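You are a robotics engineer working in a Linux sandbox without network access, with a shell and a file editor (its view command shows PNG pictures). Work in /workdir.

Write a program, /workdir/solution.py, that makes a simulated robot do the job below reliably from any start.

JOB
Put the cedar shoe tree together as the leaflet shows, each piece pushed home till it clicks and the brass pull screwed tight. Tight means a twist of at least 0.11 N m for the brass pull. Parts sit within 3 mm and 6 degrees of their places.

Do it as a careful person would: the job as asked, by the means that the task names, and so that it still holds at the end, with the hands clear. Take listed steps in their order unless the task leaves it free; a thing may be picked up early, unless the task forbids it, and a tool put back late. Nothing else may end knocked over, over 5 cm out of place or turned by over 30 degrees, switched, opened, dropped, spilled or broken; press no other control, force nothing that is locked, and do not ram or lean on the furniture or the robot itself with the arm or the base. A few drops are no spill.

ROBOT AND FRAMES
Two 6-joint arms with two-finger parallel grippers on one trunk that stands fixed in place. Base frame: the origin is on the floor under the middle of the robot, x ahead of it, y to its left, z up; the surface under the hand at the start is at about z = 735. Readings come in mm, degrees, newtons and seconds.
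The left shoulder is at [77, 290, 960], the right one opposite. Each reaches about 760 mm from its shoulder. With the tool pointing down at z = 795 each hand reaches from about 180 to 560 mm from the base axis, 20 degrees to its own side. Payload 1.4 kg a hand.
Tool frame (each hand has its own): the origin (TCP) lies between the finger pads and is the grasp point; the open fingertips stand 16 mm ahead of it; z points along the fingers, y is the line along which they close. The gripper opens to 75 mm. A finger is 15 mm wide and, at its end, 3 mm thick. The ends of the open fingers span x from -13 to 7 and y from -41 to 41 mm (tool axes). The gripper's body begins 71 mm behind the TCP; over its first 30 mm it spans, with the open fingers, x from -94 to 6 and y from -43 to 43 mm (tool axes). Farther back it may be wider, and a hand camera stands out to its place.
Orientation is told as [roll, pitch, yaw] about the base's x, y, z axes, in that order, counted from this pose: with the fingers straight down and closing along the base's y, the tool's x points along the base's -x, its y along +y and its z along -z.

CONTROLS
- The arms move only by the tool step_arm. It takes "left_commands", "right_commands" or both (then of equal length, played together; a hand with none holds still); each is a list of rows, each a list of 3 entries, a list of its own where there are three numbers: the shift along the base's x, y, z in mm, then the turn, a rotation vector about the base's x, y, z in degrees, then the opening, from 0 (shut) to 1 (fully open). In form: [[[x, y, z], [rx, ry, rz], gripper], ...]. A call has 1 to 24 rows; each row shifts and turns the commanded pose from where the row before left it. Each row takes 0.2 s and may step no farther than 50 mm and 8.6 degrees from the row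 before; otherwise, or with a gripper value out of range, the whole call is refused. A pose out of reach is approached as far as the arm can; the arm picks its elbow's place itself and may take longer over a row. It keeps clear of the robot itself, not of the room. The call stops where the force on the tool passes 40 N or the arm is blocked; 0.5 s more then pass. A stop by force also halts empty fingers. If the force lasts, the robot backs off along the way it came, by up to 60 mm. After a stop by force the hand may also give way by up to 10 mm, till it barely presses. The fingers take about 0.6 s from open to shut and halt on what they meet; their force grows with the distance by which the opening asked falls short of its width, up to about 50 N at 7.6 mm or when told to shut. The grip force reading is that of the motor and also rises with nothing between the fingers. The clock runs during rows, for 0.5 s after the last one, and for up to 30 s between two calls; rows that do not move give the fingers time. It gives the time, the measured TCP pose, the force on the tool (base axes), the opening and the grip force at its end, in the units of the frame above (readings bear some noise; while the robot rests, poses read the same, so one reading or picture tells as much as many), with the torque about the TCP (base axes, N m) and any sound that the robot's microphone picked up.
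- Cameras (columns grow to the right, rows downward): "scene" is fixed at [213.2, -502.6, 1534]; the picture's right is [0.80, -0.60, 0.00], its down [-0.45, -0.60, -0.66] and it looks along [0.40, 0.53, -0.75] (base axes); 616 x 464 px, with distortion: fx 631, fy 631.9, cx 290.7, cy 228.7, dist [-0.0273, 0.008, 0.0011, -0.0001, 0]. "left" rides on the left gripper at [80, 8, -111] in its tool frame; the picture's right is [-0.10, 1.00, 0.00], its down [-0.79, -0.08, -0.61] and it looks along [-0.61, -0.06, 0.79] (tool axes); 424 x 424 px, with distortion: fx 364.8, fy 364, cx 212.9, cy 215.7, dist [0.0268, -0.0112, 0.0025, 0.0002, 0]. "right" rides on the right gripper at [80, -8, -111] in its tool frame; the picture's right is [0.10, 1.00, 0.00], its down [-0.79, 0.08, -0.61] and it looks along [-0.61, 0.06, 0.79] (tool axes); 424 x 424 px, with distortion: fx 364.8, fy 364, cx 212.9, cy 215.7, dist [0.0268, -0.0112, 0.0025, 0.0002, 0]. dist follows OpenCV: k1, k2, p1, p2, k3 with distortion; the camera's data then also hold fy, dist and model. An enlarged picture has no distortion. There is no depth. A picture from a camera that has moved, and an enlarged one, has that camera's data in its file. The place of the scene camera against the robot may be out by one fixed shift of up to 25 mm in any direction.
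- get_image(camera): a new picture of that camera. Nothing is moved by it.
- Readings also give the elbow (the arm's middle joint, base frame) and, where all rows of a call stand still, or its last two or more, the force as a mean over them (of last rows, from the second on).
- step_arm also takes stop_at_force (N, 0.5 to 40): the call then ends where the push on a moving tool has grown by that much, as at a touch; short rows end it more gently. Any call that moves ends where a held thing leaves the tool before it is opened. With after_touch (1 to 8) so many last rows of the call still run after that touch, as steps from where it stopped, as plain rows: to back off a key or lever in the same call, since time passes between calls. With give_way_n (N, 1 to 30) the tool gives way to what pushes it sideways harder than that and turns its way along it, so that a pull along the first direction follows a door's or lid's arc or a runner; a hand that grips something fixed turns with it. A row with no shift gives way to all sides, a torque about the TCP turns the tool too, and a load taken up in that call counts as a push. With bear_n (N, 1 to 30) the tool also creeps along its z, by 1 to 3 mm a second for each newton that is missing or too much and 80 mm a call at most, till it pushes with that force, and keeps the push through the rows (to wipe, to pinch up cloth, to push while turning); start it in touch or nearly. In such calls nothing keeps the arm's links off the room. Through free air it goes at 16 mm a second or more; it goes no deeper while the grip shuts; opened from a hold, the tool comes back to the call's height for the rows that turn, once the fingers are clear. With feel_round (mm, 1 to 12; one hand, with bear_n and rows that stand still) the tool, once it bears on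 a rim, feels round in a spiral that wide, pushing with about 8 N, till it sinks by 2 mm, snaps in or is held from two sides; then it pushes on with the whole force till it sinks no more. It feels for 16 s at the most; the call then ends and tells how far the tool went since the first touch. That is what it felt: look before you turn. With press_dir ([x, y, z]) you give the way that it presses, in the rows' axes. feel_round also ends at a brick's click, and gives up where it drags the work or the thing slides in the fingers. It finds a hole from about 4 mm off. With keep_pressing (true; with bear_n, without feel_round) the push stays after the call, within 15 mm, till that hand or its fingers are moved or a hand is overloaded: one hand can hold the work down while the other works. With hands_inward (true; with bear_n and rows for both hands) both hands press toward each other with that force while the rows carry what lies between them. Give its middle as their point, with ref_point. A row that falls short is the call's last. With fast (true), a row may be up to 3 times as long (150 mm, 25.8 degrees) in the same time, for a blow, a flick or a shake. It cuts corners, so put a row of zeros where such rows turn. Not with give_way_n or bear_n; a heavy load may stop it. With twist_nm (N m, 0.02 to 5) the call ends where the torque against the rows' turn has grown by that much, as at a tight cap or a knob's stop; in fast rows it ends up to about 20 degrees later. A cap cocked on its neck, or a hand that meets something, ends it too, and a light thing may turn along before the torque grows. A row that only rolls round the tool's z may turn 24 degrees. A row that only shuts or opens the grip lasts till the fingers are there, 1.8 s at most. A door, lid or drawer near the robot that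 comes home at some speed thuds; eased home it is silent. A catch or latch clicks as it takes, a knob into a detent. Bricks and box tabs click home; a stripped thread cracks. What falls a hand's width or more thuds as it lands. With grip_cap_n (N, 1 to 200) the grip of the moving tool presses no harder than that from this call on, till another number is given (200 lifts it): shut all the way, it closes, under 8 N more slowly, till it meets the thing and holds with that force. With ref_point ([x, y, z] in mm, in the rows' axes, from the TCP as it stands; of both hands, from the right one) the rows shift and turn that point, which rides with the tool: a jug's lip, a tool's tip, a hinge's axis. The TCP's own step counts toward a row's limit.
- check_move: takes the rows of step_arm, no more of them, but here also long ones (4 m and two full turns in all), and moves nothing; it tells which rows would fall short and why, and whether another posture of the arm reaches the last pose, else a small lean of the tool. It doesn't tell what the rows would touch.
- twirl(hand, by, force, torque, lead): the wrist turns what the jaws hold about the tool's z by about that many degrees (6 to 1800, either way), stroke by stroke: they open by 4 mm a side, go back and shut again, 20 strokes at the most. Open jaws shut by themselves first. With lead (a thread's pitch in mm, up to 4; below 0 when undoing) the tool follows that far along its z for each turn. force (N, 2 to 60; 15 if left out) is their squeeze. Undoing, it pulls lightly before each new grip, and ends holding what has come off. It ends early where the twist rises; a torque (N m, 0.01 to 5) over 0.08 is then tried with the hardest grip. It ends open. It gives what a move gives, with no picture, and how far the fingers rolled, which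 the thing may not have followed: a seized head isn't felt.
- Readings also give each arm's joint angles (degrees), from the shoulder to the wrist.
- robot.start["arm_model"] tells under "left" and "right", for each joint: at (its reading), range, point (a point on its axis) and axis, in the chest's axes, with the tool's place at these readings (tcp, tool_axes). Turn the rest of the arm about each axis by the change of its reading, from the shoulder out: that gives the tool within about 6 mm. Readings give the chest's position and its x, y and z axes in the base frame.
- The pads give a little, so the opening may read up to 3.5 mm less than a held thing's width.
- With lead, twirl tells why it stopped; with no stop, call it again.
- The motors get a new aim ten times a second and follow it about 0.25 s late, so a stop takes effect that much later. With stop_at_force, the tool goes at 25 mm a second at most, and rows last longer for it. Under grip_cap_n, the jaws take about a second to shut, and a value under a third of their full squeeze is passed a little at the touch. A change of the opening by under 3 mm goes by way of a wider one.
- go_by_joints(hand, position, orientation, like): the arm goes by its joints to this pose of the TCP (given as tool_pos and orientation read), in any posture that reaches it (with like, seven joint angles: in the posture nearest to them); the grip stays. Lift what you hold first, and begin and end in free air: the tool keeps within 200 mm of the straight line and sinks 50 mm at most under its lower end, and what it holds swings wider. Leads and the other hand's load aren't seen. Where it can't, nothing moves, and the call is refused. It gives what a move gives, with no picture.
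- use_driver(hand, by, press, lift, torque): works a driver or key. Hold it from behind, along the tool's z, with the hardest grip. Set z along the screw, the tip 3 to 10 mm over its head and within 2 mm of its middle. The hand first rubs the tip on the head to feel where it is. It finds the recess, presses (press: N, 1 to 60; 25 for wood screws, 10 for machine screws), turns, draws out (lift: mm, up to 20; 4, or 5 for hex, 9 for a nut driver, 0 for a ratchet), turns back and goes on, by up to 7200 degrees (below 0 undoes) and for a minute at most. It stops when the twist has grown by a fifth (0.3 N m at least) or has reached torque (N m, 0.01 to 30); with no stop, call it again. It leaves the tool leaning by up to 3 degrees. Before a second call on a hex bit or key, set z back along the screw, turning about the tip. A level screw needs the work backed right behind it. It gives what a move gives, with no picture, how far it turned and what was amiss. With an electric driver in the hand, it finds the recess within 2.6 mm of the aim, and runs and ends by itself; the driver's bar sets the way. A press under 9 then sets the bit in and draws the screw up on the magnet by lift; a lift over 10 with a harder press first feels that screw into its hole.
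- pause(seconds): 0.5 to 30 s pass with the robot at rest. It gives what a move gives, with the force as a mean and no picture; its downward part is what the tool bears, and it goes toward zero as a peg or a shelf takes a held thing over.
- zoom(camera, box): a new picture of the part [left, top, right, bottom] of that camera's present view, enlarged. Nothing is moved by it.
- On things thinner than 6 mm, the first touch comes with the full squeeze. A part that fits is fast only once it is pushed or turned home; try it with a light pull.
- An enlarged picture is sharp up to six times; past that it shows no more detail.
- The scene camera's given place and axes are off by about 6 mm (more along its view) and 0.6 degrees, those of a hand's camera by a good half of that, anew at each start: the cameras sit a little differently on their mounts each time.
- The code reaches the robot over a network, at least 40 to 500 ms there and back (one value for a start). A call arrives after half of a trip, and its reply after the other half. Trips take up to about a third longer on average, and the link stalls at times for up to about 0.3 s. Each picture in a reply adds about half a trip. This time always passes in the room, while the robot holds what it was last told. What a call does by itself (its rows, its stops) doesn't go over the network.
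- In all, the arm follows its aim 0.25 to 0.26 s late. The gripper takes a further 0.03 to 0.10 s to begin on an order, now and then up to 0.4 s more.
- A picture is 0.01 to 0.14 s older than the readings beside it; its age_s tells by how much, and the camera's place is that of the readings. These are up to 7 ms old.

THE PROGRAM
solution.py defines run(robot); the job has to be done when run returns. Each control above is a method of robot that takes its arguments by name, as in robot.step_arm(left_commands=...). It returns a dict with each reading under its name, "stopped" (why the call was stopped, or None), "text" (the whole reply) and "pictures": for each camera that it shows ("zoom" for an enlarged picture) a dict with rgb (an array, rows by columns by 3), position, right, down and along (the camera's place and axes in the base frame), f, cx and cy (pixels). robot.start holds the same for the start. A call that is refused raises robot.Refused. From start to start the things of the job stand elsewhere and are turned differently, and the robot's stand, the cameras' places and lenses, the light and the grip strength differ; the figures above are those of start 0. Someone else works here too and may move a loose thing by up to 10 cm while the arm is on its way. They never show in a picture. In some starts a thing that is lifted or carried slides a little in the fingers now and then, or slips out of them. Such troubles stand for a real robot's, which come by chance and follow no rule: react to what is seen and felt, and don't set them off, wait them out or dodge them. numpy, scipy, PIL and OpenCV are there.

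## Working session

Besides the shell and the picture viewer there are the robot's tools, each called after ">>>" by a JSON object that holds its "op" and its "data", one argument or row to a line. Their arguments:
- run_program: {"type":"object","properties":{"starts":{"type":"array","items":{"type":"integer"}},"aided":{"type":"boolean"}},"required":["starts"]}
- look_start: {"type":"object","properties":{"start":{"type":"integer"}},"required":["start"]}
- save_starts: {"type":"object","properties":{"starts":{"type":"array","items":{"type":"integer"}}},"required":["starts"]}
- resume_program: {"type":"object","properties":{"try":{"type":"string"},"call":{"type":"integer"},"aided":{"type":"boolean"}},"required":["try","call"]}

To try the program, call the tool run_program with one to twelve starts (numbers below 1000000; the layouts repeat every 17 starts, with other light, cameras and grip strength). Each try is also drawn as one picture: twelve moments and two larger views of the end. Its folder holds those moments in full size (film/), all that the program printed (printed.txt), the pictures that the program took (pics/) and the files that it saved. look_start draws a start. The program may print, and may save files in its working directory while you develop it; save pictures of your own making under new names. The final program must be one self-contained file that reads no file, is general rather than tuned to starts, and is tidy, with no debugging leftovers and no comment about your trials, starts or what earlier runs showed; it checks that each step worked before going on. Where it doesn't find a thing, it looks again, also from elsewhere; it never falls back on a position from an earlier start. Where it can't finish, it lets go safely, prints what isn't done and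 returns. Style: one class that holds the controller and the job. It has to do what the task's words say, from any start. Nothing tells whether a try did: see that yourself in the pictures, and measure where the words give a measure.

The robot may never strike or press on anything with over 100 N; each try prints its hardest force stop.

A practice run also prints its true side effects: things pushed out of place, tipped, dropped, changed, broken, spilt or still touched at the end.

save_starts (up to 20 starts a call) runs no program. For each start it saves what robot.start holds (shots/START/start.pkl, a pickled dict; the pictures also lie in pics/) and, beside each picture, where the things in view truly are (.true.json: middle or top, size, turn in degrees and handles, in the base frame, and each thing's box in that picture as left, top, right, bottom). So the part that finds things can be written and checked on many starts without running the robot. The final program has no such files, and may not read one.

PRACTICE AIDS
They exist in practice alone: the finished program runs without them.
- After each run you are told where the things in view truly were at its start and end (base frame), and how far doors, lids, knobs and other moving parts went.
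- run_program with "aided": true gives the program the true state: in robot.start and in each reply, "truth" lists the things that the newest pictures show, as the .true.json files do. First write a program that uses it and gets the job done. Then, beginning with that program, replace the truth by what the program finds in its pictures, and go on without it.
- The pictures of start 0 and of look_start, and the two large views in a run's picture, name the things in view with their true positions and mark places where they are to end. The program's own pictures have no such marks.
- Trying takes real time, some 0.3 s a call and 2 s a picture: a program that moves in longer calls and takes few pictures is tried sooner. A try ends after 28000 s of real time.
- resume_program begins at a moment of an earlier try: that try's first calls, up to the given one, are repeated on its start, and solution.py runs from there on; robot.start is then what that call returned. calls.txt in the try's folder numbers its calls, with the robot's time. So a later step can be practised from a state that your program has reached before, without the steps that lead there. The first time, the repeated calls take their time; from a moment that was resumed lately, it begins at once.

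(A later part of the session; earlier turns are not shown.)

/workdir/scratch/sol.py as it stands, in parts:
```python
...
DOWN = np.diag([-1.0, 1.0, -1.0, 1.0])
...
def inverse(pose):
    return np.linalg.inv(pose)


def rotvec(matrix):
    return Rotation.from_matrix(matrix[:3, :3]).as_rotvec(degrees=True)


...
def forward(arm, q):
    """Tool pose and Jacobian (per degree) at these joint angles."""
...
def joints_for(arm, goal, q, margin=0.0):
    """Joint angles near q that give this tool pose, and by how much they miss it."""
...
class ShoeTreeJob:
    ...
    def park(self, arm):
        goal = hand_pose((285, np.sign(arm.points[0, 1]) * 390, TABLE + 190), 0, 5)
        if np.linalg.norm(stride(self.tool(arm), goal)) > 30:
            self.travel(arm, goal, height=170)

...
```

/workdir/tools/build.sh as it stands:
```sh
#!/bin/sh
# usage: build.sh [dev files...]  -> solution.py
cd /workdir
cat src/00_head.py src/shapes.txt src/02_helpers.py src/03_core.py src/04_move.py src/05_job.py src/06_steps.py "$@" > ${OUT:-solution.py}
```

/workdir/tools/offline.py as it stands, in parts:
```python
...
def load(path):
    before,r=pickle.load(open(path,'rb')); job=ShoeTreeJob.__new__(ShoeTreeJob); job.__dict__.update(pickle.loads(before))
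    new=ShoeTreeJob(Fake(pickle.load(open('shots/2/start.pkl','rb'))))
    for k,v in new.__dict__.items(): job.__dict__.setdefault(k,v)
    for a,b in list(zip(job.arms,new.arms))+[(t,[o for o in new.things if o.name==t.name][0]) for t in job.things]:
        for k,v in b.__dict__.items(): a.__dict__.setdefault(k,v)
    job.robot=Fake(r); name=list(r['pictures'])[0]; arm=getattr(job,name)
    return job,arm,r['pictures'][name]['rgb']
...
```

```bash
cd /workdir; cat src/05_job.py
```

```text
    # ---- Finding and handling parts

    def lookout(self, arm, spot, height=340.0):
        """A pose from which the arm's camera sees a spot on the table above the fingertips."""
        toward = np.subtract(spot, arm.points[0, :2])
        bearing = np.degrees(np.arctan2(toward[1], toward[0]))
        back = max(np.linalg.norm(toward) - 190, 60)
        lean = np.degrees(np.arctan2(back, height)) - 24
        over = frame((*spot, TABLE + height), (0, 0, bearing))
        return over @ frame((-back, 0, 0), (0, -lean, 0)) @ DOWN @ frame((-80, 0, 111))

    def park(self, arm):
        goal = hand_pose((285, np.sign(arm.points[0, 1]) * 390, TABLE + 190), 0, 5)
        if np.linalg.norm(stride(self.tool(arm), goal)) > 30:
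            self.travel(arm, goal, height=170)

    def survey(self, wanted, strict=True):
        """Looks over the table, from one place after another, till these things are found."""
        lost = [thing.last for thing in wanted if thing.pose is None and thing.last is not None]
        for name, spot in [("left" if y > 0 else "right", (x, y)) for x, y in lost] + LOOKOUTS:
            arm, other = self.arms if name == "left" else self.arms[::-1]
            found = all(thing.pose is not None for thing in wanted)
            if (found and arm.calibrated) or any(thing.holder is arm for thing in self.things):
                continue
            if abs(other.read[1, 3]) < 200:
                self.park(other)
            arm.opening = 1.0
            if self.reachable(arm, self.lookout(arm, spot), spare=-5.0):
                self.travel(arm, self.lookout(arm, spot), height=170)
                self.look(arm, *wanted)
        for thing in wanted:
            if strict and thing.pose is None:
                raise Trouble(f"the {thing.name} is not to be found")

    def plan_grasp(self, arm, thing, grip, lying=None):
        """The reachable grasp nearest to the wanted one, or None: a turn of the thing's frame,
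        the tool's pose in the thing's frame, and that pose squared up in the turned frame."""
        lying, points = self.where(thing) if lying is None else lying, self.obstacles(thing)
        options = [(abs(lean - grip.leans[0]) + 1.5 * abs(roll) + abs(yaw - grip.yaws[0])
                    + abs(turn - grip.turns[0]) / 12, lean, roll, yaw, turn)
                   for lean, yaw, turn in product(grip.leans, grip.yaws, grip.turns)
                   for roll in range(-grip.roll, grip.roll + 1, 4)]
        tip, best = (*grip.tip[:2], max(grip.tip[2], TABLE + 1 - lying[2, 3])), None
        for cost, lean, roll, yaw, turn in sorted(options):
            if best and cost >= best.cost:
                break
            turn, grasp = frame(turn=(0, 0, turn)), hand_pose(tip, yaw, lean, roll)
            if self.approachable(arm, lying @ turn @ grasp, points):
                cost += 0.7 * max(0.0, STRETCHED - self.posture(arm, lying @ turn @ grasp)[0][2])
                if not best or cost < best.cost:
                    best = Record(cost=cost, turn=turn, pose=turn @ grasp,
                                  square=hand_pose(tip, grip.yaws[0], lean))
        return best

    def approachable(self, arm, pose, points, spare=0.0):
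        return all(self.reachable(arm, end, points, spare) for end in (pose, pose @ frame(HOVER)))

    def close_in(self, arm, thing, grip):
        """Finds a thing and brings the open fingers round it, following it if it is moved."""
        upright = self.where(thing)[2, 2]
        for _ in range(5):
            if thing.pose is None:
                self.survey([thing])
            if abs(self.where(thing)[2, 2] - upright) > 0.3:
                raise Trouble(f"the {thing.name} does not lie as it did")
            other = self.left if arm is self.right else self.right
            if not any(part.holder is other for part in self.things):
                self.park(other)
            grasp, planned = self.plan_grasp(arm, thing, grip), self.where(thing)
            if grasp is None:
                self.forget(thing)
                raise Trouble(f"the {thing.name} is out of reach")
            arm.opening = 1.0
            for back in HOVER, (0, 0, -grip.clearance):
                self.travel(arm, self.where(thing) @ grasp.pose @ frame(back))
                if not self.look(arm, thing):
                    self.forget(thing)
                    break
                moved = twist(planned, self.where(thing))
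                if (np.linalg.norm(moved[:3]) > 30 or np.linalg.norm(moved[3:]) > 10
                        or not self.reachable(arm, self.where(thing) @ grasp.pose, spare=-3.0)):
                    break
            else:
                arm.opening = grip.gap / FULL_GAP
                goal = self.where(thing) @ grasp.pose
                self.move(arm, goal @ frame((0, 0, 5 - grip.clearance)))
                self.move(arm, goal, speed=15, corrections=2, may_touch=True)
                return grasp
        raise Trouble(f"the {thing.name} could not be kept in sight")

    def pick(self, arm, thing, grip=None):
        """Grips a thing and sees how it sits in the fingers."""
        grip = grip or thing.grip
        grasp = self.close_in(arm, thing, grip)
        lying = self.where(thing)
        thing.origin = lying @ grasp.turn
        self.set_gap(arm, 0, grip_cap_n=grip.force)
        miss = twist(thing.origin @ grasp.square, self.tool(arm))
        # The fingers square up a round thing; a block may stay as askew as it lay.
        for skew in ([0, 0] if thing.spin else [0, 0.5, 1]) * (abs(arm.gap - grip.width) < 5):
            thing.holder = arm
            thing.pose = inverse(nudged(grasp.square, miss * [1, 0, 1, skew, 1, skew]))
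            self.doubt(thing, 1.0, 1.5, afresh=True)
            if self.look(arm, thing):
                return
        self.lay(thing, lying, 10.0, 10.0)
        self.withdraw(arm, grip.gap)
        raise Trouble(f"the {thing.name} could not be gripped")

    def bring(self, thing, pose, **options):
        """Moves a held thing through free air, straight to a pose."""
        self.move(thing.holder, pose @ inverse(thing.pose), **options)

    def ease(self, thing, pose, speed):
        """Moves a held thing toward a pose, where it may touch something."""
        self.glide(thing.holder, pose @ inverse(thing.pose), speed=speed)

    def safe_level(self, thing, route):
        """The height at which a held thing and the hand pass over all along these poses."""
        bodies = [np.vstack([part.points for part in thing.pieces])]
        bodies += [apply(inverse(thing.pose), part.points) for part in self.hand]
        points, level = self.obstacles(thing), TABLE
        for pose in paced(route[0], route[1:], 15):
            flat = inverse(frame(pose[:3, 3], (0, 0, heading(pose))))
            spots = apply(flat, points)[:, :2]
            for body in bodies:
                corners = apply(flat @ pose, body)
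                low, high = corners.min(0), corners.max(0)
                under = ((spots > low[:2] - (10, 20)) & (spots < high[:2] + (10, 20))).all(1)
                level = max(level, points[under, 2].max(initial=TABLE - 13) + 25 - low[2])
        return level

    def carry(self, thing, pose):
        """Carries a held thing to above a pose, as low as the way allows and keeping to the
        robot's side of the table; then sees whether it has slid in the fingers."""
        start = self.where(thing)
        corner = between(start, pose, 0.5)
        if pose[0, 3] < start[0, 3]:
            corner[:2, 3] = pose[0, 3], start[1, 3]
        route = start, corner, pose
        level = max(self.safe_level(thing, route), start[2, 3], pose[2, 3] + 10)
        route = [shifted(stop, (0, 0, level - stop[2, 3])) @ inverse(thing.pose) for stop in route]
        self.move(thing.holder, *route, speed=30)
        self.see(thing.holder, thing)

    def put_down(self, thing, pose):
        arm = thing.holder
        self.carry(thing, pose)
        self.bring(thing, shifted(pose, (0, 0, 10)), speed=20)
        self.see(arm, thing)
        self.ease(thing, shifted(pose, (0, 0, -2)), speed=5)
        self.lay(thing, self.where(thing))
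        self.withdraw(arm, arm.gap + 16)
        self.see(arm, thing)

    def withdraw(self, arm, gap):
        """Opens the fingers, draws them back along their length and opens them wide."""
        self.set_gap(arm, gap, rows=2)
        self.move(arm, self.tool(arm) @ frame((0, 0, -60)), speed=15)
        arm.opening = 1.0
        self.move(arm, self.tool(arm) @ frame((25, 0, -35)))

    # ---- Room to work

    def obstacles(self, *apart_from):
        """Points on all that is known to stand on the table."""
        points = list(self.beds.values()) + [np.full((1, 3), 1e4)]
        for thing in self.things:
            if thing.pose is not None and not thing.holder and not among(thing, apart_from):
                for part in thing.pieces:
                    middle = part.points.mean(0)
                    points += [apply(thing.pose, middle + (part.points[::2] - middle) * share)
                               for share in (1.0, 0.6, 0.2)]
        return np.vstack(points)

    def clutter(self):
        """Spots of the table that have never been seen bare, though nothing known is there."""
        spots = CELLS[self.surveyed & ~self.bare]
        return spots[KDTree(self.obstacles()[:, :2]).query(spots[:, :2])[0] > 16]

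    def find_site(self, thing, areas, best, swings, suits):
        """The place nearest to the best x, y and heading that has these areas free and suits."""
        points, clutter, sites = self.obstacles(thing), self.clutter(), []
        for x, y, swing in product(range(256, NEAR, 8), range(-280, 181, 20), swings):
            site = on_table(x, y, best[2] + swing)
            free = room(site, areas, points).min()
            cost = 0.2 * abs(x - best[0]) + 0.06 * abs(y - best[1]) + 12 * abs(swing) / max(swings)
            if free > 10:
                cost += np.clip(40 - room(site, areas, clutter), 0, 40).sum() / 4
                sites.append((cost - min(free, 25), site))
        sites.sort(key=lambda entry: entry[0])
        return next((site for _, site in sites[:600] if suits(site)), None)

    def within_reach(self, works, points, spare, site):
        return all(self.reachable(getattr(self, name), site @ hand_pose(*pose), points, spare)
                   for work in works for name, *pose in work.poses)

    def stage(self, part, work):
        """Moves the toe, if need be, to a place for this work; best to one for all that follows."""
        toe, points = self.where(self.toe), self.obstacles(self.toe, part)
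        if (toe[0, 3] < NEAR and room(toe, work.areas, points).min() > 0
                and (room(toe, work.areas, self.clutter()) < 10).sum() < 6
                and self.within_reach([work], points, 0.0, toe)):
            return
        self.pick(self.right, self.toe)
        for works in [work, REAR_WORK], [work]:
            site = self.find_site(self.toe, [area for each in works for area in each.areas],
                                  (325, -80, -90), (0, -8, 8, -16, 16),
                                  partial(self.within_reach, works, points, 3.0))
            if site is not None:
                return self.put_down(self.toe, site)
        raise Trouble("there is no room to work")

    def relay_pull(self, arm, grip, rest):
        """Lays the pull down in this way where it can be taken further; False if out of reach."""
        pull, points = self.pull, self.obstacles(self.pull)
        grasp = self.plan_grasp(arm, pull, grip)

        def suits(site):
            if not self.approachable(arm, site @ rest.pose @ grasp.square, points, 2.0):
                return False
            if rest is pull.rests[0]:
                return self.plan_grasp(self.left, pull, SCREW_GRIP, on_table(*site[:2, 3], 0))
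            return any(self.approachable(arm, site @ pose, points, 5.0) for pose in righting)

        righting = [rest.pose @ hand_pose(way.tip, way.yaws[0], way.leans[0])
                    for way in RIGHTING_GRIPS]
        if not grasp:
            return False
        best = 400, 20, heading(self.where(pull) @ grasp.turn)
        site = self.find_site(pull, [(-40, 40, -40, 40)], best, range(-90, 91, 30), suits)
        if site is None:
            return False
        self.pick(arm, pull, grip)
        self.put_down(pull, site @ rest.pose)
        return True

    def ready_pull(self):
        """Sees to it that the pull stands where the left hand can take it from above."""
        upright, fallen = self.pull.rests
        for _ in range(4):
            if self.pull.pose[2, 2] < 0.9:
                ways = [(grip, upright) for grip in RIGHTING_GRIPS]
                ways += [(grip, fallen) for grip in SHIFTING_GRIPS]
            elif self.plan_grasp(self.left, self.pull, SCREW_GRIP):
                return
            else:
                ways = [(FETCH_GRIP, upright)]
            if not any(self.relay_pull(arm, *way) for way in ways for arm in self.arms[::-1]):
                break
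        self.forget(self.pull)
        raise Trouble("the brass pull cannot be stood up within reach")
```

```bash
cd /workdir; cat src/06_steps.py; cat src/dev.py src/xf.py src/xr.py; cat src/shapes.txt
```

```text
    # ---- The job

    def misfit(self, thing, seat):
        """How far a thing is from its seat in the toe's frame."""
        return twist(self.where(self.toe) @ frame(seat), self.where(thing))

    def seat_pose(self, seat, offset=(0, 0, 0)):
        return self.where(self.toe) @ frame(np.add(seat, offset))

    def attach(self, thing, seat):
        """Notes that a thing has become part of the toe."""
        self.toe.pieces = self.toe.pieces + [placed(part, frame(seat)) for part in thing.pieces]
        self.things = [other for other in self.things if other is not thing]

    def wing_on_pins(self, out):
        miss = self.misfit(self.wing, WING_SEAT)
        return abs(miss[0]) < 3 and -out < miss[1] < 3 and abs(miss[5]) < 5

    def offer_wing(self):
        """Stands the wing just before the tips of its pins."""
        arm, toe, wing = self.right, self.toe, self.wing
        self.pick(arm, wing)
        self.carry(wing, self.seat_pose(WING_SEAT, (0, -28, 0)))
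        for offset in (0, -25, 12), (0, -16.5, 2.5):
            before = self.where(toe)
            self.bring(wing, self.seat_pose(WING_SEAT, offset), speed=12, corrections=2)
            self.see(arm, wing, dimly=[toe])
            if np.linalg.norm(twist(before, self.where(toe))) > 15:
                raise Trouble("the toe block has been moved")
        self.bring(wing, self.seat_pose(WING_SEAT, (0, -16.5, 1.5)), speed=8, corrections=3)
        self.ease(wing, self.seat_pose(WING_SEAT, (0, -16.5, -1)), speed=8)
        self.lay(wing, self.where(wing))
        self.set_gap(arm, arm.gap + 6, rows=3)
        self.move(arm, shifted(self.tool(arm), (0, 0, 55)), speed=12)
        self.inspect_wing()

    def inspect_wing(self):
        """Looks at toe and wing from above, where both show in full."""
        self.doubt(self.toe, 2.0, 2.0)
        self.doubt(self.wing, 2.0, 2.0)
        self.right.opening = 1.0
        self.move(self.right, self.where(self.toe) @ hand_pose((55, -15, 87), 180, 20))
        self.see(self.right, self.toe, self.wing)

    def slide_wing(self):
        """Slides the wing onto its pins with the side of the shut fingers."""
        arm = self.right
        arm.opening = 0.0

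        def beside(y, z):
            return self.where(self.toe) @ hand_pose((42, y, z), 180, 20)

        self.move(arm, beside(-66, 55), beside(-66, 5), speed=12, corrections=1)
        for y in -51, -45, -42:
            self.glide(arm, beside(y, 5), speed=2)
            finger = apply(inverse(self.where(self.wing)) @ self.tool(arm), (0, 0, 16))[1]
            self.wing.pose = self.wing.pose @ frame((0, max(0.0, finger + 45), 0))
            self.doubt(self.wing, 3.0, 2.0)
            self.doubt(self.toe, 2.0, 2.0)
            self.look(arm, self.wing, self.toe)
            if self.wing_on_pins(3):
                break
        self.move(arm, beside(-54, 5), beside(-54, 60), speed=15)
        self.inspect_wing()

    def squeeze_wing(self):
        """Squeezes toe and wing together, as far forward as the fingers go round them."""
        arm = self.right
        self.close_in(arm, self.toe, PAIR_GRIP)
        start, forward_axis = self.tool(arm), self.where(self.toe)[:3, 0]
        for ahead, force in (4, 15), (4, 40), (7, 40), (9, 60):
            if self.clicks == self.fitted:
                self.set_gap(arm, FULL_GAP)
                self.glide(arm, shifted(start, forward_axis * ahead), speed=3)
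                self.set_gap(arm, 0, rows=3, grip_cap_n=force)
        self.withdraw(arm, FULL_GAP)
        self.inspect_wing()

    def fit_wing(self):
        if not self.wing_on_pins(7):
            self.stage(self.wing, WING_WORK)
            self.offer_wing()
            if not self.wing_on_pins(24):
                raise Trouble("the side wing does not face its pins")
            self.slide_wing()
            if not self.wing_on_pins(7):
                raise Trouble("the side wing does not go onto its pins")
        self.squeeze_wing()
        if not (self.clicks > self.fitted and self.wing_on_pins(3)):
            raise Trouble("the side wing does not click")
        self.attach(self.wing, WING_SEAT)
        self.toe.grip = PAIR_GRIP

    def steady(self):
        """Sets the right hand's fingertips on the toe and holds it down on the table."""
        before = self.where(self.toe)
        self.close_in(self.right, self.toe, STEADY_GRIP)
        if np.linalg.norm(twist(before, self.where(self.toe))) > 30:
            raise Trouble("the toe block has been moved")
        self.bear_down(8.0)

    def bear_down(self, drop=0.0):
        """Presses on the toe with the right hand; any stop of either arm ends this."""
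        arm, goal = self.right, shifted(self.tool(self.right), (0, 0, -drop))
        loads = [(self.where(self.toe)[:3, :3] @ [-0.12, 0, -1] * force, apply(goal, (0, 0, 12)))
                 for force in (0, 1, 4, 8, 13, 13, 13)]
        self.drive(arm, self.commands(arm, [goal] * len(loads), loads))
        self.doubt(self.toe, 1.5, 1.0)

    def let_toe_go(self):
        self.move(self.right, shifted(self.tool(self.right), (0, 0, 45)), speed=15)
        self.doubt(self.toe, 1.5, 1.0)
        self.park(self.right)

    def thrust(self, thing, seat, ahead, force):
        """Moves a held thing on along its line and pushes. Gives how far it has yet to go."""
        arm = thing.holder
        goal = self.seat_pose(seat, (self.misfit(thing, seat)[0] + ahead, 0, 0.3))
        load = goal[:3, 0] * force, apply(goal, thing.middle * [0, 1, 1])
        aim = self.commands(arm, [goal @ inverse(thing.pose)], [load])[-1]
        if self.drive(arm, [between(arm.command, aim, 0.5)] + [aim] * 3):
            self.bear_down()
        return -self.misfit(thing, seat)[0]

    def push_home(self, thing, seat):
        """Pushes harder wherever the thing sticks. True once it has clicked in its seat."""
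        force, clicks, short = 0.0, self.clicks, -self.misfit(thing, seat)[0]
        while self.clicks == clicks and short > -8 and force < (5 if short > 12 else 9.5):
            before, short = short, self.thrust(thing, seat, 4.0, force)
            if self.clicks == clicks and before - short < 1.5:
                force += 1.5
        if self.clicks > clicks:
            short = self.thrust(thing, seat, 0.0, min(force + 3, 8))
        self.thrust(thing, seat, 0.0, 0.0)
        return self.clicks > clicks and short < 8

    def fit_from_behind(self, thing, seat):
        """Pushes a tube or the heel home while the other hand holds the toe."""
        arm, toe, ready = self.left, self.toe, (-SOCKET - 45, 0, 0)
        self.stage(thing, REAR_WORK)
        self.pick(arm, thing)
        if thing is not self.heel:
            # A tube hides the toe from behind, so the toe is first seen from above.
            self.carry(thing, self.seat_pose(seat, (20, 0, 70 - seat[2])))
            self.see(arm, toe)
        self.carry(thing, self.seat_pose(seat, ready))
        self.steady()
        for across, up in SEARCH[:1] + SEARCH[:7]:
            aim = np.add(seat, (0, across, up))
            self.bring(thing, self.seat_pose(aim, (-SOCKET - 28, 0, 1)), speed=15, corrections=1)
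            self.see(arm, thing, dimly=[toe])
            self.bring(thing, self.seat_pose(aim, (-SOCKET - 6, 0, 0.5)), speed=12, corrections=2)
            self.see(arm, thing)
            if self.push_home(thing, aim):
                self.attach(thing, seat)
                toe.holes = toe.holes[1:]
                self.withdraw(arm, arm.gap + 16)
                self.let_toe_go()
                return
            self.ease(thing, self.seat_pose(aim, (-SOCKET - 10, 0, 0.5)), speed=4)
            self.doubt(toe, 3.0, 2.0)
        raise Trouble(f"the {thing.name} does not go home")

    def over_stud(self, height, yaw):
        """A pose on the stud's axis, this high above the heel."""
        return frame(self.seat_pose(PULL_SEAT, (0, 0, height))[:3, 3], (0, 0, yaw))

    def pull_height(self):
        """Sees how high the pull, standing free on the stud, is above the heel."""
        arm, pull = self.left, self.pull
        pull.holder, pull.pose = None, self.over_stud(3, 0)
        self.doubt(pull, 3.0, 0.0, afresh=True)
        self.doubt(self.toe, 1.0, 1.0)
        self.see(arm, self.toe, pull)
        middle = apply(pull.pose, pull.middle)
        ray = middle - self.camera(Record(arm=arm))[:3, 3]
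        off_axis = middle[:2] - self.over_stud(0, 0)[:2, 3]
        if np.linalg.norm(off_axis) > 10 or pull.pose[2, 3] < TABLE + 40:
            raise Trouble("the brass pull is not on its stud")
        height = pull.pose[2, 3] - self.over_stud(0, 0)[2, 3]
        return height - ray[2] * (off_axis @ ray[:2]) / (ray[:2] @ ray[:2])

    def swing(self, first, last, height, press=0.0, **options):
        """Turns the left hand about the stud, its fingertips this high above the heel."""
        arm = self.left
        yaws = np.linspace(first, last, 2 + int(abs(last - first) / 8))[1:]
        poses = [self.over_stud(height, yaw) @ hand_pose((0, 0, 0), 0) for yaw in yaws]
        loads = [(np.array([0, 0, -press * (2 < count < len(poses))]), pose[:3, 3])
                 for count, pose in enumerate(poses, 1)]
        path = self.commands(arm, poses, loads)
        stopped = self.drive(arm, path + path[-1:] * 2, **options)
        if stopped:
            self.bear_down()
        return stopped

    def start_pull(self, first, last):
        """Sets the pull on the stud and gives it its first turn."""
        arm, pull = self.left, self.pull
        self.pick(arm, pull)
        self.carry(pull, self.over_stud(12, first))
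        self.steady()
        self.bring(pull, self.over_stud(26, first), speed=10, corrections=1)
        self.see(arm, pull, self.toe)
        for across, along in SEARCH:
            aim = frame((along, across, 0))
            self.bring(pull, self.over_stud(17, first) @ aim, speed=10, corrections=1)
            self.see(arm, pull, self.toe)
            self.bring(pull, self.over_stud(14.5, first) @ aim, speed=5, corrections=3)
            self.ease(pull, self.over_stud(3, first) @ aim, speed=2)
            self.see(arm, pull, self.toe)
            miss = self.misfit(pull, PULL_SEAT)
            if miss[2] < 9 and np.hypot(*miss[:2]) < 6:
                tips = apply(self.tool(arm), (0, 0, 16))[2] - self.over_stud(0, 0)[2, 3]
                self.swing(first, last, tips, press=2.0)
                return
            self.ease(pull, shifted(self.where(pull), (0, 0, 17 - miss[2])), speed=5)
        raise Trouble("the brass pull does not go onto its stud")

    def tighten(self, first):
        """Turns the pull on in small steps. True once the twist shows that it is tight."""
        arm, twists = self.left, [0.0]
        for yaw in np.arange(first, first - 45, -3.0):
            self.swing(yaw, yaw - 3, 9)
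            twists.append(arm.twist)
            if min(twists[-2:]) > TIGHT:
                return True
        return np.mean(twists[-4:]) > 0.8 * TIGHT

    def screw_pull(self, first, last):
        """Turns the pull down, stroke by stroke, till it is tight."""
        arm, seated = self.left, False
        for _ in range(45):
            self.set_gap(arm, 35)
            self.swing(heading(self.tool(arm) @ DOWN), first, 9)
            height = self.pull_height()
            self.move(arm, self.over_stud(9, first) @ hand_pose((0, 0, 0), 0), may_touch=True)
            self.set_gap(arm, 0, grip_cap_n=45 if seated else 20)
            if seated and self.tighten(first):
                return
            seated = self.swing(first, last, 9, press=1.5 * (height > 4), twist_nm=0.1)
        raise Trouble("the brass pull does not come tight")

    def fit_pull(self):
        arm, pull = self.left, self.pull
        started = pull.pose[2, 3] > TABLE + 40
        if not started:
            self.stage(pull, REAR_WORK)
            self.ready_pull()
        upright = hand_pose((0, 0, 0), 0)
        yaws = [yaw for yaw in range(-120, 51, 10)
                if self.reachable(arm, self.over_stud(9, yaw) @ upright, spare=-3.0)]
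        if len(yaws) < 5:
            raise Trouble("the stud is out of reach")
        if started:
            self.steady()
            self.set_gap(arm, 46)
            self.travel(arm, self.over_stud(45, max(yaws)) @ upright)
            self.pull_height()
            self.move(arm, self.over_stud(9, max(yaws)) @ upright, speed=15, may_touch=True)
        else:
            self.start_pull(max(yaws), min(yaws))
        self.screw_pull(max(yaws), min(yaws))
        self.withdraw(arm, 40)
        if self.pull_height() > 3:
            raise Trouble("the brass pull is tight but not down")
        self.attach(pull, PULL_SEAT)
        self.let_toe_go()

    # ---- Mishaps, and the job as a whole

    def free_hand(self, arm):
        """Puts what a hand holds back where it was, and takes the hand out of the way."""
        for thing in self.things:
            if thing.holder is arm:
                try:
                    self.see(arm, thing)
                    self.put_down(thing, thing.origin)
                except Trouble:
                    self.lower_blindly(thing)
        if self.tool(arm)[2, 3] < TABLE + 85:
            self.withdraw(arm, arm.gap + 10)
        self.park(arm)

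    def lower_blindly(self, thing):
        """Brings whatever may still be in the fingers down to the table, and forgets the thing."""
        arm = thing.holder
        if arm and arm.gap > thing.grip.width - 6:
            depth = max(self.where(thing)[2, 3] - TABLE, 0.0)
            self.drive(arm, [shifted(arm.command, (0, 0, -depth))], stop_at_force=12)
        self.forget(thing)

    def recover(self):
        """Frees both hands after a mishap; what was not seen has to be found anew."""
        for arm in self.arms[::-1]:
            for _ in range(2):
                try:
                    self.free_hand(arm)
                    break
                except Trouble as trouble:
                    print(f"Trouble with the {arm.name} hand: {trouble}.")
            joints = arm.slot + np.arange(6)
            self.cov[joints, joints] += 0.25
        for thing in self.things:
            if thing.seen is False:
                self.forget(thing)

    def attempt(self, part, step):
        """Tries a step till its part is fitted."""
        self.fitted = self.clicks
        for _ in range(8):
            try:
                self.survey([self.toe, part])
                step()
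            except Trouble as trouble:
                print(f"Trouble with the {part.name}: {trouble}.")
                self.recover()
            if not among(part, self.things):
                return True
        return False

    def run(self):
        steps = [(self.wing, self.fit_wing)]
        steps += [(tube, partial(self.fit_from_behind, tube, seat))
                  for tube, seat in zip(self.tubes, TUBE_SEATS)]
        steps += [(self.heel, partial(self.fit_from_behind, self.heel, HEEL_SEAT)),
                  (self.pull, self.fit_pull)]
        self.survey(self.things, strict=False)
        while steps and self.attempt(*steps[0]):
            steps.pop(0)
        self.recover()
        if steps:
            print("Not fitted:", ", ".join(part.name for part, _ in steps) + ".")
        else:
            print("The shoe tree is put together.")


def run(robot):
    ShoeTreeJob(robot).run()


# ======== development harness (not part of the final program)
import pickle, os, sys, time, traceback, copy
np.set_printoptions(suppress=True, linewidth=200, precision=1)
TRUE = {'cedar toe block': ('toe', 78.3, (58, 13, 26)), 'cedar side wing': ('wing', -40.7, (51, -27.4, 24)),
        'cedar heel block': ('heel', -113.5, (-31.4, 1.4, 25))}
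class Proxy:
    Refused = None
    def __init__(s, robot, n=0):
        s.r = robot; s.start = robot.start; s.n = n; s.Refused = robot.Refused; s.truth = {}; s.log = []; s.last = robot.start
    def __getattr__(s, name):
        f = getattr(s.r, name)
        def call(**kw):
            out = f(**kw); s.n += 1
            if 't' in out: s.last = out
            s.any = out
            for t in out.get('truth') or []: s.truth[t['name']] = t
            lines = [l for l in out.get('text', '').split('\n') if not l.startswith(('t:', 'left_', 'right_', 'chest', 'left joints', 'right joints', 'Picture', 'picture'))]
            if name not in ('get_image', 'zoom') and (lines or out['stopped']): print(f'  [{s.n}] {name}:', ' | '.join(lines)[:400], out['stopped'] or '')
            s.log.append((name, kw, {k: v for k, v in out.items() if k != 'pictures'}))
            return out
        return call
class Dev(ShoeTreeJob):
    def say(s, *a): print(f'[{s.robot.n}]', *a)
    def point(s, name):
        d = {k: v for k, v in s.__dict__.items() if k not in ('robot', 'shots', 'view')}
        pickle.dump((s.robot.n, d), open(f'cp_{name}.pkl', 'wb')); s.say('CHECKPOINT', name, 't', s.robot.last['t'])
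    def picture(s, arm, *a, **k):
        s.flush(); before = pickle.dumps({k: v for k, v in s.__dict__.items() if k not in ('robot', 'shots', 'view')})
        v = super().picture(arm, *a, **k); r = s.robot.any
        pic = list(r['pictures'].values())[0]
        s.view = (v, pic['rgb'], s.robot.n); v.notes = []
        pickle.dump((before, r), open(f'v{s.robot.n:03d}.pkl', 'wb'))
        return v
    def sense(s, reply):
        s.flush(); return super().sense(reply)
    def flush(s):
        if getattr(s, 'view', None) is None: return
        v, rgb, n = s.view; s.view = None
        im = np.ascontiguousarray(rgb[..., ::-1])
        for t in s.things + [None]:
            if t is not None and t.pose is None: continue
            for part in (t.pieces if t else v.grippers[v.arm.name][:2]):
                P, _ = outline(v, part, s.seen_from(v, t), 7)
                for p in project(v, P):
                    if abs(p).max() < 2000: cv2.circle(im, tuple(np.round(p * 4).astype(int).tolist()), 2, (0, 255, 0) if t else (255, 255, 0), -1, cv2.LINE_AA, 2)
        cv2.putText(im, f'{n} {v.arm.name}', (4, 14), 0, 0.5, (255, 0, 0), 1, cv2.LINE_AA)
        cv2.imwrite(f'o{n:03d}.jpg', im)
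    def fit(s, view, thing, *a, **k):
        f = super().fit(view, thing, *a, **k); view.lastfit = f; view.notes.append(round(float(f.quality),2)); return f
    def track(s, view, thing, *a, **k):
        view.notes=[]; old = s.seen_from(view, thing); r = super().track(view, thing, *a, **k); f = view.lastfit
        if r is not None or getattr(thing,'holder',None) or (a[1:] and a[1]): s.say(f'track {view.arm.name} {thing.name if thing else "fingers"}{" held" if thing and thing.holder else ""}: {r} q={view.notes} shown={f.shown:.2f} n={f.count}', twist(old, s.seen_from(view, thing)) if r else '', s.versus(thing) if r else '')
        return r
    def detect(s, view, thing, *a, **k):
        r = super().detect(view, thing, *a, **k)
        if r or thing.pose is not None: s.say(f'detect {view.arm.name} {thing.name}: {r}', (s.where(thing)[:3, 3], round(heading(s.where(thing)))) if r else '', s.versus(thing) if r else '')
        return r
    def versus(s, thing):
        if thing is None: return ''
        for k, (n, dy, c) in TRUE.items():
            if getattr(s, n) is thing and k in s.robot.truth:
                t = s.robot.truth[k]; W = s.where(thing)
                return f"vs truth {apply(W, c) - t['centre']} "
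        return ''
    def glide(s, arm, *goals, **k):
        super().glide(arm, *goals, **k)
        s.say(f'move {arm.name} to {goals[-1][:3, 3]} miss {stride(goals[-1], s.tool(arm))}')
    def set_gap(s, arm, gap, **k):
        super().set_gap(arm, gap, **k); s.say(f'gap {arm.name} {gap} -> {arm.gap} force {s.robot.last[arm.name + "_grip_force"]}')
    def scene(s, spot=None, half=70):
        p = s.robot.get_image(camera='scene')['pictures']['scene'] if not hasattr(s, 'scenecam') else s.scenecam
        s.scenecam = {k: v for k, v in p.items() if k != 'rgb'}
        if spot is not None:
            d = np.subtract(spot, p['position']); z = d @ p['along']; u = p['cx'] + p['f'] * (d @ p['right']) / z; v = p['cy'] + p['f'] * (d @ p['down']) / z
            u = int(np.clip(u, half, 616 - half)); v = int(np.clip(v, half * .75 + 1, 463 - half * .75))
            im = s.robot.zoom(camera='scene', box=[u - half, int(v - half * .75), u + half, int(v + half * .75)])['pictures']['zoom']['rgb']
            cv2.imwrite(f'o{s.robot.n:03d}.jpg', im[..., ::-1])
def boot(robot, path=None):
    if path is None: return Dev(Proxy(robot))
    n, d = pickle.load(open(path, 'rb')); job = Dev.__new__(Dev); job.__dict__.update(d); job.robot = Proxy(robot, n)
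    return job
def run(robot):
    job = boot(robot, globals().get('RESUME'))
    real = sys.stdout; sys.stdout = open('log.txt', 'w')
    try: experiment(job)
    except Exception: traceback.print_exc(file=sys.stdout)
    job.flush(); pickle.dump(job.robot.log, open('log.pkl', 'wb')); job.point('end')
    sys.stdout.close(); sys.stdout = real; lines = open('log.txt').read().split('\n')
    print('\n'.join(l[:110] for l in lines if l.startswith(('Trouble', 'Not fitted', 'The shoe')) or 'Error' in l or 'CHECKPOINT end' in l)[-700:])
def refresh(job):
    new = ShoeTreeJob(Proxy(type('R', (), dict(start=pickle.load(open('/workdir/shots/2/start.pkl', 'rb')), Refused=None))))
    for t in job.things:
        n = [o for o in new.things if o.name == t.name][0]
        for k, v in n.__dict__.items():
            if k not in ('pose', 'holder'): setattr(t, k, v)
class Dev2(Dev):
    def attempt(s, part, step):
        s.flush(); s.point(part.name.replace(' ', '_')); return super().attempt(part, step)
    def recover(s):
        s.say('RECOVER'); s.mishaps = getattr(s, 'mishaps', 0) + 1
        if (s.robot.last['t'] > globals().get('LIMIT', 900) or s.mishaps > 6) and among(s.pull, s.things): raise ValueError('dev limit')
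        return super().recover()
    def pick(s, arm, thing, grip=None):
        s.say('PICK', arm.name, thing.name); return super().pick(arm, thing, grip)
    def put_down(s, thing, pose):
        s.say('PUT', thing.name, pose[:3, 3], round(heading(pose))); return super().put_down(thing, pose)
    def thrust(s, thing, seat, ahead, force):
        r = super().thrust(thing, seat, ahead, force); s.say(f'thrust {ahead} {force} -> {s.misfit(thing, seat)} F {s.robot.last["left_force"]}'); return r
    def swing(s, first, last, height, press=0.0, **o):
        r = super().swing(first, last, height, press, **o); s.say(f'swing {first:.0f} {last:.0f} h {height:.1f} -> {heading(s.tool(s.left) @ DOWN):.0f} twist {s.left.twist} {r or ""}'); return r
    def pull_height(s):
        r = super().pull_height(); s.say(f'pull height {r:.1f}'); return r
    def wing_on_pins(s, out):
        s.say('wing misfit', s.misfit(s.wing, WING_SEAT)); return super().wing_on_pins(out)
def experiment(j):
    j.__class__ = Dev2
    j.run()
RESUME='/workdir/runs/027_start25/cp_end.pkl'; LIMIT=1200
def experiment(j):
    j.__class__ = Dev2; j.mishaps = 0
    j.recover(); print(j.attempt(j.pull, j.fit_pull)); j.recover()
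TOE_CORNERS = """
0,23.7,0 0,-15,0 0,26.1,31.1 0,25.7,36.4 0,-15,51.9 0,10.5,52 15.8,3.2,52.2 30.9,35,0 26.4,1.1,49.2
42.6,37.8,0 35.2,36.3,13.4 44.2,36.6,18.6 35.5,35.8,19.6 46.6,38.3,12.5 55.7,38.1,0 57.7,37.4,12.5
56.5,35,18 59.9,-15,33.5 69.8,35.1,0 70.9,34.3,12.3 70.6,30.9,17.8 82.5,30.5,0 84.1,29.2,12.3
84.5,24.3,19.1 93.9,24.7,0 102.4,19.3,0 96.3,22.9,12.7 102.7,-15,18.5 97,17.5,19.5 95.4,-15,22
96.6,3.7,25.9 109.5,13.6,0 113.5,3.9,0 114.7,-5.6,0 107.1,-15,0 114.7,-7.8,5.2 106.7,-15,10.5
111,-11.3,11.7 113,10.2,12.9 105.7,16.4,14.3 106.2,-15,14.7 111.7,-10,16.1 114.3,5.1,18.3
107.4,11,19.2 112.6,-6,19.3 112.9,-0.8,20.6 106.7,2.1,22.9 117.9,-2.2,5.1 117.7,4.3,7.5
115.8,-5.4,16 117.5,-0.5,16.6"""
WING_CORNERS = """
0,-35.2,0 0,-16,0 0,-35.7,18.8 0,-34.3,30.1 0,-32.4,34.4 0,-16,48.6 12.5,-37.6,0 11.5,-16,45.7
23.5,-39.5,0 20.9,-39.4,13.4 18.1,-38.2,21 19.9,-35.3,29 23.3,-16,42.4 33,-40.7,0 30.4,-40.9,12.2
28,-39.8,18.9 29.2,-36.1,25.8 41.4,-40.7,0 39.5,-41.2,11.5 38.6,-39.9,17.3 38.8,-36,22.9 48.5,-40,0
49.1,-40,10.6 49.1,-38.4,15.8 48.9,-34.9,20.5 49.5,-16,34.6 56.4,-38.3,0 59.3,-37.4,9.8
59.1,-36,14.5 67.5,-35,0 69.6,-34.1,9.2 68.8,-33.4,13.5 68.9,-30.1,18.2 78.8,-30.7,0 79,-30.6,8.4
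77.9,-30.2,12.7 78,-26.6,18 88.3,-26.1,0 93.7,-23,6.8 87.1,-26.9,7.5 86.5,-26.5,12.5
94.3,-22.3,12.7 93.3,-20.7,16.9 86.1,-23.4,17.7 90.7,-16,21.8 95.9,-21.8,0 100.6,-18.7,0
104.4,-16,0 104.2,-16,9.4 100.2,-18.6,11.9 103.6,-16,14 99.1,-18.4,15.6 101.4,-16,16.7
96.7,-16,19.5"""
HEEL_CORNERS = """
-57.3,6.8,0 -58.3,0,0 -57.1,-7.1,0 -57.8,8.7,8 -58.9,1.6,8 -58.6,-6.1,8 -55.9,-10.8,8 -55.1,12.3,28
-57.7,6.2,28 -58.6,0.4,28 -58,-4.8,28 -56,-10.1,28 -55.8,6.3,39 -57.3,0,39 -55.5,-7.1,39
-49.9,17.3,0 -54.4,12.6,0 -53.6,-13.3,0 -48.3,-18.3,0 -46.9,20.1,8 -52.5,15.8,8 -52.8,-15.2,8
-46.3,-20.2,8 -45,21.3,17 -49.5,18.7,17 -53.6,14.9,17 -53.9,-14.3,17 -49,-18.7,17 -50.1,17.4,28
-51.3,-16.1,28 -49.5,15.9,39 -53.9,11.7,39 -52.1,-13.1,39 -49.2,-16.1,39 -45.5,16.4,50
-50.4,12.2,50 -53.3,7.1,50 -54.7,-0.1,50 -53.1,-7.5,50 -49.4,-12.8,50 -45,-16.3,50 -42.6,21.9,0
-42.1,-21.6,0 -35.5,-23.6,0 -38.2,23.9,8 -36.4,-24.1,8 -39.3,23.6,17 -44.7,-21.3,17 -39.5,-23.4,17
-36.4,24,28 -43.9,21.5,28 -43.8,-21.2,28 -35.1,-23.9,28 -36.1,22.8,39 -43.7,19.7,39 -45,-18.7,39
-37.6,-21.9,39 -40.1,19.2,50 -40.3,-18.6,50 -34.2,24.3,0 -25.9,-25.1,0 -27.2,26,8 -25.5,-25.7,8
-31.1,25.7,17 -30.6,-25.4,17 -27.2,25.4,28 -25,-25.3,28 -26.6,24,39 -26.1,-23.9,39 -33,21,50
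-34.2,-20.3,50 -25.3,-21.6,50 -25,25.4,0 -18.8,26.5,17 -17,-26.7,17 -15.5,25.5,28 -23.8,22.1,50
-13.6,25.3,0 -13.6,-25.8,0 -14.3,26.2,8 -13.6,-26.5,8 -13.5,-25.9,28 -11.8,22.3,50 -13.5,-22.3,50
0,23.8,0 0,-26,0 0,24.4,8 0,-26.6,8 0,24.7,17 0,-26.9,17 0,24,28 0,-26.2,28 0,-24.7,39 0,21.4,50
0,-22.6,50"""
```

```bash
cd /workdir; cat tools/offline.py; cat tools/ed.py; tools/build.sh src/dev.py src/xf.py; python -c "import solution"; W=170 tools/lg.sh 029_start39 205 232 "track"
```

```text
import sys,pickle,json,time,importlib.util,subprocess,os
import numpy as np,cv2
sys.path.insert(0,'tools'); from mont import montage
np.set_printoptions(suppress=True,linewidth=200,precision=1)
subprocess.run('tools/build.sh',env=dict(os.environ,OUT='scratch/sol.py'),check=True)
sys.path.insert(0,'scratch'); import sol; from sol import *
class Fake:
    def __init__(s,st): s.start=st; s.reply=st
    def get_image(s,camera): return s.reply
def draw(job,view,rgb,things,k=1):
    im=cv2.resize(np.ascontiguousarray(rgb[...,::-1]),None,fx=k,fy=k)
    for t in things:
        if t is not None and t.pose is None: continue
        pieces=t.pieces if t else view.grippers[view.arm.name][:2]
        for part in pieces:
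            P,n=outline(view,part,job.seen_from(view,t),4)
            for p in project(view,P):
                if abs(p).max()<2000: cv2.circle(im,tuple(np.round(((p+.5)*k-.5)*4).astype(int)),3,(0,255,0) if t else (255,255,0),-1,cv2.LINE_AA,2)
    return im
def replay(path):
    before,r=pickle.load(open(path,'rb')); job=ShoeTreeJob.__new__(ShoeTreeJob); job.__dict__.update(pickle.loads(before))
    refresh(job); job.robot=Fake(r); name=list(r['pictures'])[0]; arm=getattr(job,name); view=job.picture(arm)
    return job,view,r['pictures'][name]['rgb']

def refresh(job):
    new=ShoeTreeJob(Fake(pickle.load(open('shots/2/start.pkl','rb'))))
    for t in job.things:
        n=[o for o in new.things if o.name==t.name][0]
        merged=len(t.pieces)>1 and t.name=='toe block'
        for k,v in n.__dict__.items():
            if k not in('pose','holder') : setattr(t,k,v)
        if merged: t.pieces=t.pieces+new.wing.pieces

def load(path):
    before,r=pickle.load(open(path,'rb')); job=ShoeTreeJob.__new__(ShoeTreeJob); job.__dict__.update(pickle.loads(before))
    new=ShoeTreeJob(Fake(pickle.load(open('shots/2/start.pkl','rb'))))
    for k,v in new.__dict__.items(): job.__dict__.setdefault(k,v)
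    for a,b in list(zip(job.arms,new.arms))+[(t,[o for o in new.things if o.name==t.name][0]) for t in job.things]:
        for k,v in b.__dict__.items(): a.__dict__.setdefault(k,v)
    job.robot=Fake(r); name=list(r['pictures'])[0]; arm=getattr(job,name)
    return job,arm,r['pictures'][name]['rgb']
def edges(job,view,rgb,thing,pieces,pose,k=3,crop=True):
    """green: close edge, yellow: edge but far, red: none"""
    im=cv2.resize(np.ascontiguousarray(rgb[...,::-1]),None,fx=k,fy=k,interpolation=cv2.INTER_CUBIC); allp=[]
    others=[solid(p,q,MARGINS[p.material]) for p,q in job.solids(view,thing)]
    for part in pieces:
        scale=max(apply(pose,part.points)[:,2].mean(),60)/view.focal[0]
        P,N=outline(view,part,pose,max(2,1.2/scale)); px=project(view,P)
        keep=((px>5)&(px<view.size-6)).all(1)
        keep[keep]=~covered(P[keep],part.material,others+[solid(o,pose,.3) for o in pieces if o is not part])
        if not keep.any(): continue
        P,N,px=P[keep],N[keep],px[keep]; off,found=find_edges(view,px,N,part.material,np.ceil(max(1.5,.8/scale))); allp.append(px)
        for p,o,f in zip(px,off,found):
            cv2.circle(im,tuple(np.round(((p+.5)*k-.5)*4).astype(int)),6,(0,0,255) if not f else (0,255,0) if abs(o*scale)<max(.45,.8*scale) else (0,255,255),-1,cv2.LINE_AA,2)
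    if crop and allp:
        px=np.vstack(allp); c=(px.min(0)+px.max(0))/2; h=max((px.max(0)-px.min(0)).max()/2+15,40)
        M=np.float32([[1,0,-(c[0]-h)*k],[0,1,-(c[1]-h)*k]]); im=cv2.warpAffine(im,M,(int(2*h*k),)*2); im=cv2.resize(im,(600,600))
    return im
def sub(path, old, new, count=1):
    s=open(path).read(); assert s.count(old)==count, (path, old, s.count(old)); open(path,'w').write(s.replace(old,new))
def span(path, first, last, new):
    s=open(path).read(); a=s.index(first); b=s.index(last,a) if last else len(s); open(path,'w').write(s[:a]+new+s[b:])
H,P,C,M,J,S=['/workdir/src/'+n for n in ('00_head.py','02_helpers.py','03_core.py','04_move.py','05_job.py','06_steps.py')]
[205] move right to [304.9 75. 815.1] miss [-0.1 -0.8 -1.1 0. -0. 0.1]
[206] move right to [283.6 -390. 940.9] miss [-0.8 0.2 -0.1 0.4 0.2 0.2]
[206] CHECKPOINT brass_pull t 326.7
[206] PICK right brass pull
[207] move left to [283.6 390. 940.9] miss [-0.6 -0.4 -0.3 -0.1 0.2 -0.]
[208] move right to [382.6 -354. 827.6] miss [-2.3 -1.7 0.5 -0.1 0.1 -0.1]
[210] move right to [426. -338.3 796.8] miss [-0. 0.3 1.1 0.2 -0.1 0.2]
[212] move right to [428.2 -337.4 792.5] miss [2.2 0.4 1.1 -0.1 -0.3 0.]
[213] move right to [447. -330.6 757.9] miss [-0. 0.5 -0.4 0.1 0.1 -0.1]
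[214] gap right 0 -> 23.6 force 31.9
[215] PUT brass pull [416. 140. 735.] -10
[218] move right to [410.4 141.1 804.7] miss [-1.5 -1.9 -2. -0.1 0.4 0.5]
[220] move right to [410.6 141. 767.7] miss [1.3 -0.8 0.8 -0.3 0.1 -0.7]
[222] move right to [410.8 141. 755.6] miss [1. 2.1 7.8 0.3 -0.5 0.2]
[223] gap right 39.6 -> 39.6 force 0.0
[224] move right to [382.9 147.1 812.3] miss [-1.6 0.8 -1.9 -0.1 0.1 0.4]
[225] move right to [343. 154.1 829.1] miss [0.4 0.3 -1. -0.3 -0.1 0.2]
[226] PICK left brass pull
 [227] step_arm: stops so far: 1 | stopped in row 18 (right hand): the arm was blocked (hand on something outside)
Trouble with the brass pull: the right arm was stopped (stopped in row 18 (right hand): the arm was blocked (hand on something outside)
[227] RECOVER
[228] gap right 84.6 -> 74.6 force 0.0
[229] move right to [311.3 138.8 818.2] miss [7.2 15.9 -20.6 7.5 -1.9 -0.5]
[231] move right to [311.3 138.8 818.2] miss [7.4 15.8 -8.6 6.5 -3. 0.3]
```

```bash
cd /workdir; cat > scratch/t60.py <<'E'
import sys; sys.path.insert(0,'tools')
from offline import *
job,arm,rgb=load('runs/029_start39/v226.pkl'); arm=job.right
print(arm.limits.T); print('q',arm.q, 'off',arm.offsets)
def drive(arm,path,**o):
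    for p in path: print(p[:3,3], rotvec(p@inverse(DOWN)), joints_for(arm,p,arm.q,-5)[1].round(1))
    raise SystemExit
job.drive=drive
oc=job.commands
def commands(arm,poses,loads=None):
    q=arm.q+arm.offsets
    for p in poses:
        q,m=joints_for(arm,p,q); print('want',p[:3,3],'q',q,'miss',round(m,1), 'got', forward(arm,q)[0][:3,3])
    return oc(arm,poses,loads)
job.commands=commands
job.park(arm)
E
python scratch/t60.py
```

```text
[[-148.  -88.    2.  -88.    2. -118.]
 [ 173.  118.  175.   88.  178.  118.]]
q [ 62.4  63.1  43.6  63.5 118.6  70.4] off [-0.2  0.1 -0.5  0.1 -1.4 -1.3]
want [343.5 154.4 841.5] q [ 62.3  63.1  40.3  66.6 117.2  69.1] miss 0.0 got [343.5 154.3 841.5]
want [343.5 154.4 866.5] q [ 62.3  64.   32.8  73.1 117.2  69.1] miss 0.0 got [343.5 154.3 866.5]
want [343.5 154.4 905. ] q [ 62.3  70.3  11.5  87.5 117.2  68.8] miss 3.7 got [342.5 152.1 904. ]
want [339.7 120.3 907.2] q [ 60.7 118.    2.   88.  116.1  68.9] miss 399.9 got [272.    2.7 559.7]
want [336.   86.3 909.5] q [ 58.7 118.    2.   88.  115.   66.7] miss 390.9 got [279.   -4.5 560.1]
want [332.3  52.3 911.7] q [ 56.5 118.    2.   88.  113.8  64.2] miss 384.0 got [286.8 -13.  560.5]
want [328.5  18.3 914. ] q [ 54.1 118.    2.   88.  112.6  61.5] miss 379.0 got [295.7 -22.8 561.2]
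want [324.8 -15.8 916.2] q [ 51.2 118.    2.   88.  111.   58.1] miss 377.4 got [305.4 -34.6 562.1]
want [321.  -49.8 918.5] q [ 47.9 118.    2.   88.  109.4  54.3] miss 377.2 got [316.3 -48.6 563.1]
want [317.3 -83.8 920.7] q [ 44.3 118.    2.   88.  107.9  50.1] miss 378.3 got [328.4 -65.  564.4]
want [ 313.5 -117.8  923. ] q [ 40.2 118.    2.   88.  106.5  45.5] miss 380.3 got [341.5 -84.6 565.8]
want [ 309.8 -151.8  925.2] q [ 35.6 118.    2.   88.  105.   40.3] miss 384.6 got [ 355.1 -107.8  567.5]
want [ 306.1 -185.9  927.5] q [ 30.5 118.    2.   88.  103.5  34.5] miss 389.0 got [ 368.7 -135.2  569.1]
want [ 302.3 -219.9  929.7] q [ 24.7 118.    2.   88.  101.9  28.1] miss 393.2 got [ 381.7 -167.4  570.8]
want [ 298.6 -253.9  932. ] q [ 18.3 118.    2.   88.  100.3  21.2] miss 396.7 got [ 392.8 -204.7  572.3]
want [ 294.8 -287.9  934.2] q [ 11.4 118.    2.   88.   98.7  13.7] miss 400.8 got [ 400.8 -246.7  573.5]
want [ 291.1 -322.   936.4] q [  3.8 118.    2.   88.   96.8   5.6] miss 403.6 got [ 404.2 -292.9  574.3]
want [ 287.3 -356.   938.7] q [ -4.2 118.    2.   88.   94.9  -3. ] miss 405.0 got [ 401.7 -342.   574.5]
want [ 285.3 -374.7  939.9] q [-10.5 118.    2.   88.   92.8  -9.6] miss 404.8 got [ 395.5 -378.5  574. ]
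want [ 284.4 -383.1  940.5] q [-14.6 118.    2.   88.   91.1 -13.9] miss 404.6 got [ 390.  -400.5  573.4]
want [ 283.6 -390.   940.9] q [-17.3 118.    2.   88.   89.9 -16.8] miss 404.6 got [ 385.6 -415.1  572.9]
[346.3 152.7 846.8] [ -2.2 -30.1 -10.6] 0.0
[345.7 151.7 865.6] [ -2.9 -29.9 -10.5] 0.0
[346.9 152.6 878.6] [ -2.7 -29.9 -10.3] 0.0
[346.6 152.  891.2] [ -2.5 -30.  -10.3] 0.0
[345.3 149.4 903.2] [ -2.3 -30.  -10.3] 0.0
[343.7 140.9 839.5] [ -8.1 -27.3  -9.4] 0.0
[337.6 125.6 777.1] [-13.8 -24.5  -8.1] 0.0
[327.5 103.4 716.9] [-19.6 -21.7  -6.8] 0.0
[313.7  74.7 659.9] [-25.3 -18.8  -5.5] 0.0
[296.   39.9 607.1] [-31.  -15.8  -4.2] 0.0
[274.9  -0.3 559.3] [-36.6 -12.7  -2.8] 0.0
[282.7  -6.2 561. ] [-36.3 -10.5  -2.6] 0.0
[290.4 -14.8 561.4] [-36.2  -7.9  -2.7] 0.0
[299.2 -24.8 562. ] [-35.9  -5.2  -2.7] 0.0
[308.7 -36.8 562.9] [-35.3  -1.9  -2.6] 0.0
[319.4 -50.9 563.9] [-34.5   1.5  -2.5] 0.0
[331.3 -67.6 565.1] [-33.3   5.   -2.4] 0.0
[344.1 -87.3 566.6] [-31.9   8.4  -2.2] 0.0
[ 357.3 -110.7  568.2] [-29.9  12.1  -1.9] 0.0
[ 370.6 -138.3  569.9] [-27.4  15.7  -1.7] 0.0
[ 383.1 -170.6  571.6] [-24.2  19.3  -1.5] 0.0
[ 393.8 -208.   573.2] [-20.4  22.5  -1.4] 0.0
[ 401.3 -250.   574.5] [-15.8  25.3  -1.3] 0.0
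[ 404.1 -296.2  575.4] [-10.5  27.4  -1.2] 0.0
[ 401.  -345.3  575.7] [-4.5 28.5 -1.2] 0.0
[ 394.4 -381.7  575.3] [ 0.8 28.5 -1.4] 0.0
[ 388.6 -403.6  574.8] [ 4.5 28.  -1.6] 0.0
[ 384.  -418.1  574.3] [ 6.9 27.4 -1.7] 0.0
[ 384.  -418.1  574.3] [ 6.9 27.4 -1.7] 0.0
[ 384.  -418.1  574.3] [ 6.9 27.4 -1.7] 0.0
```

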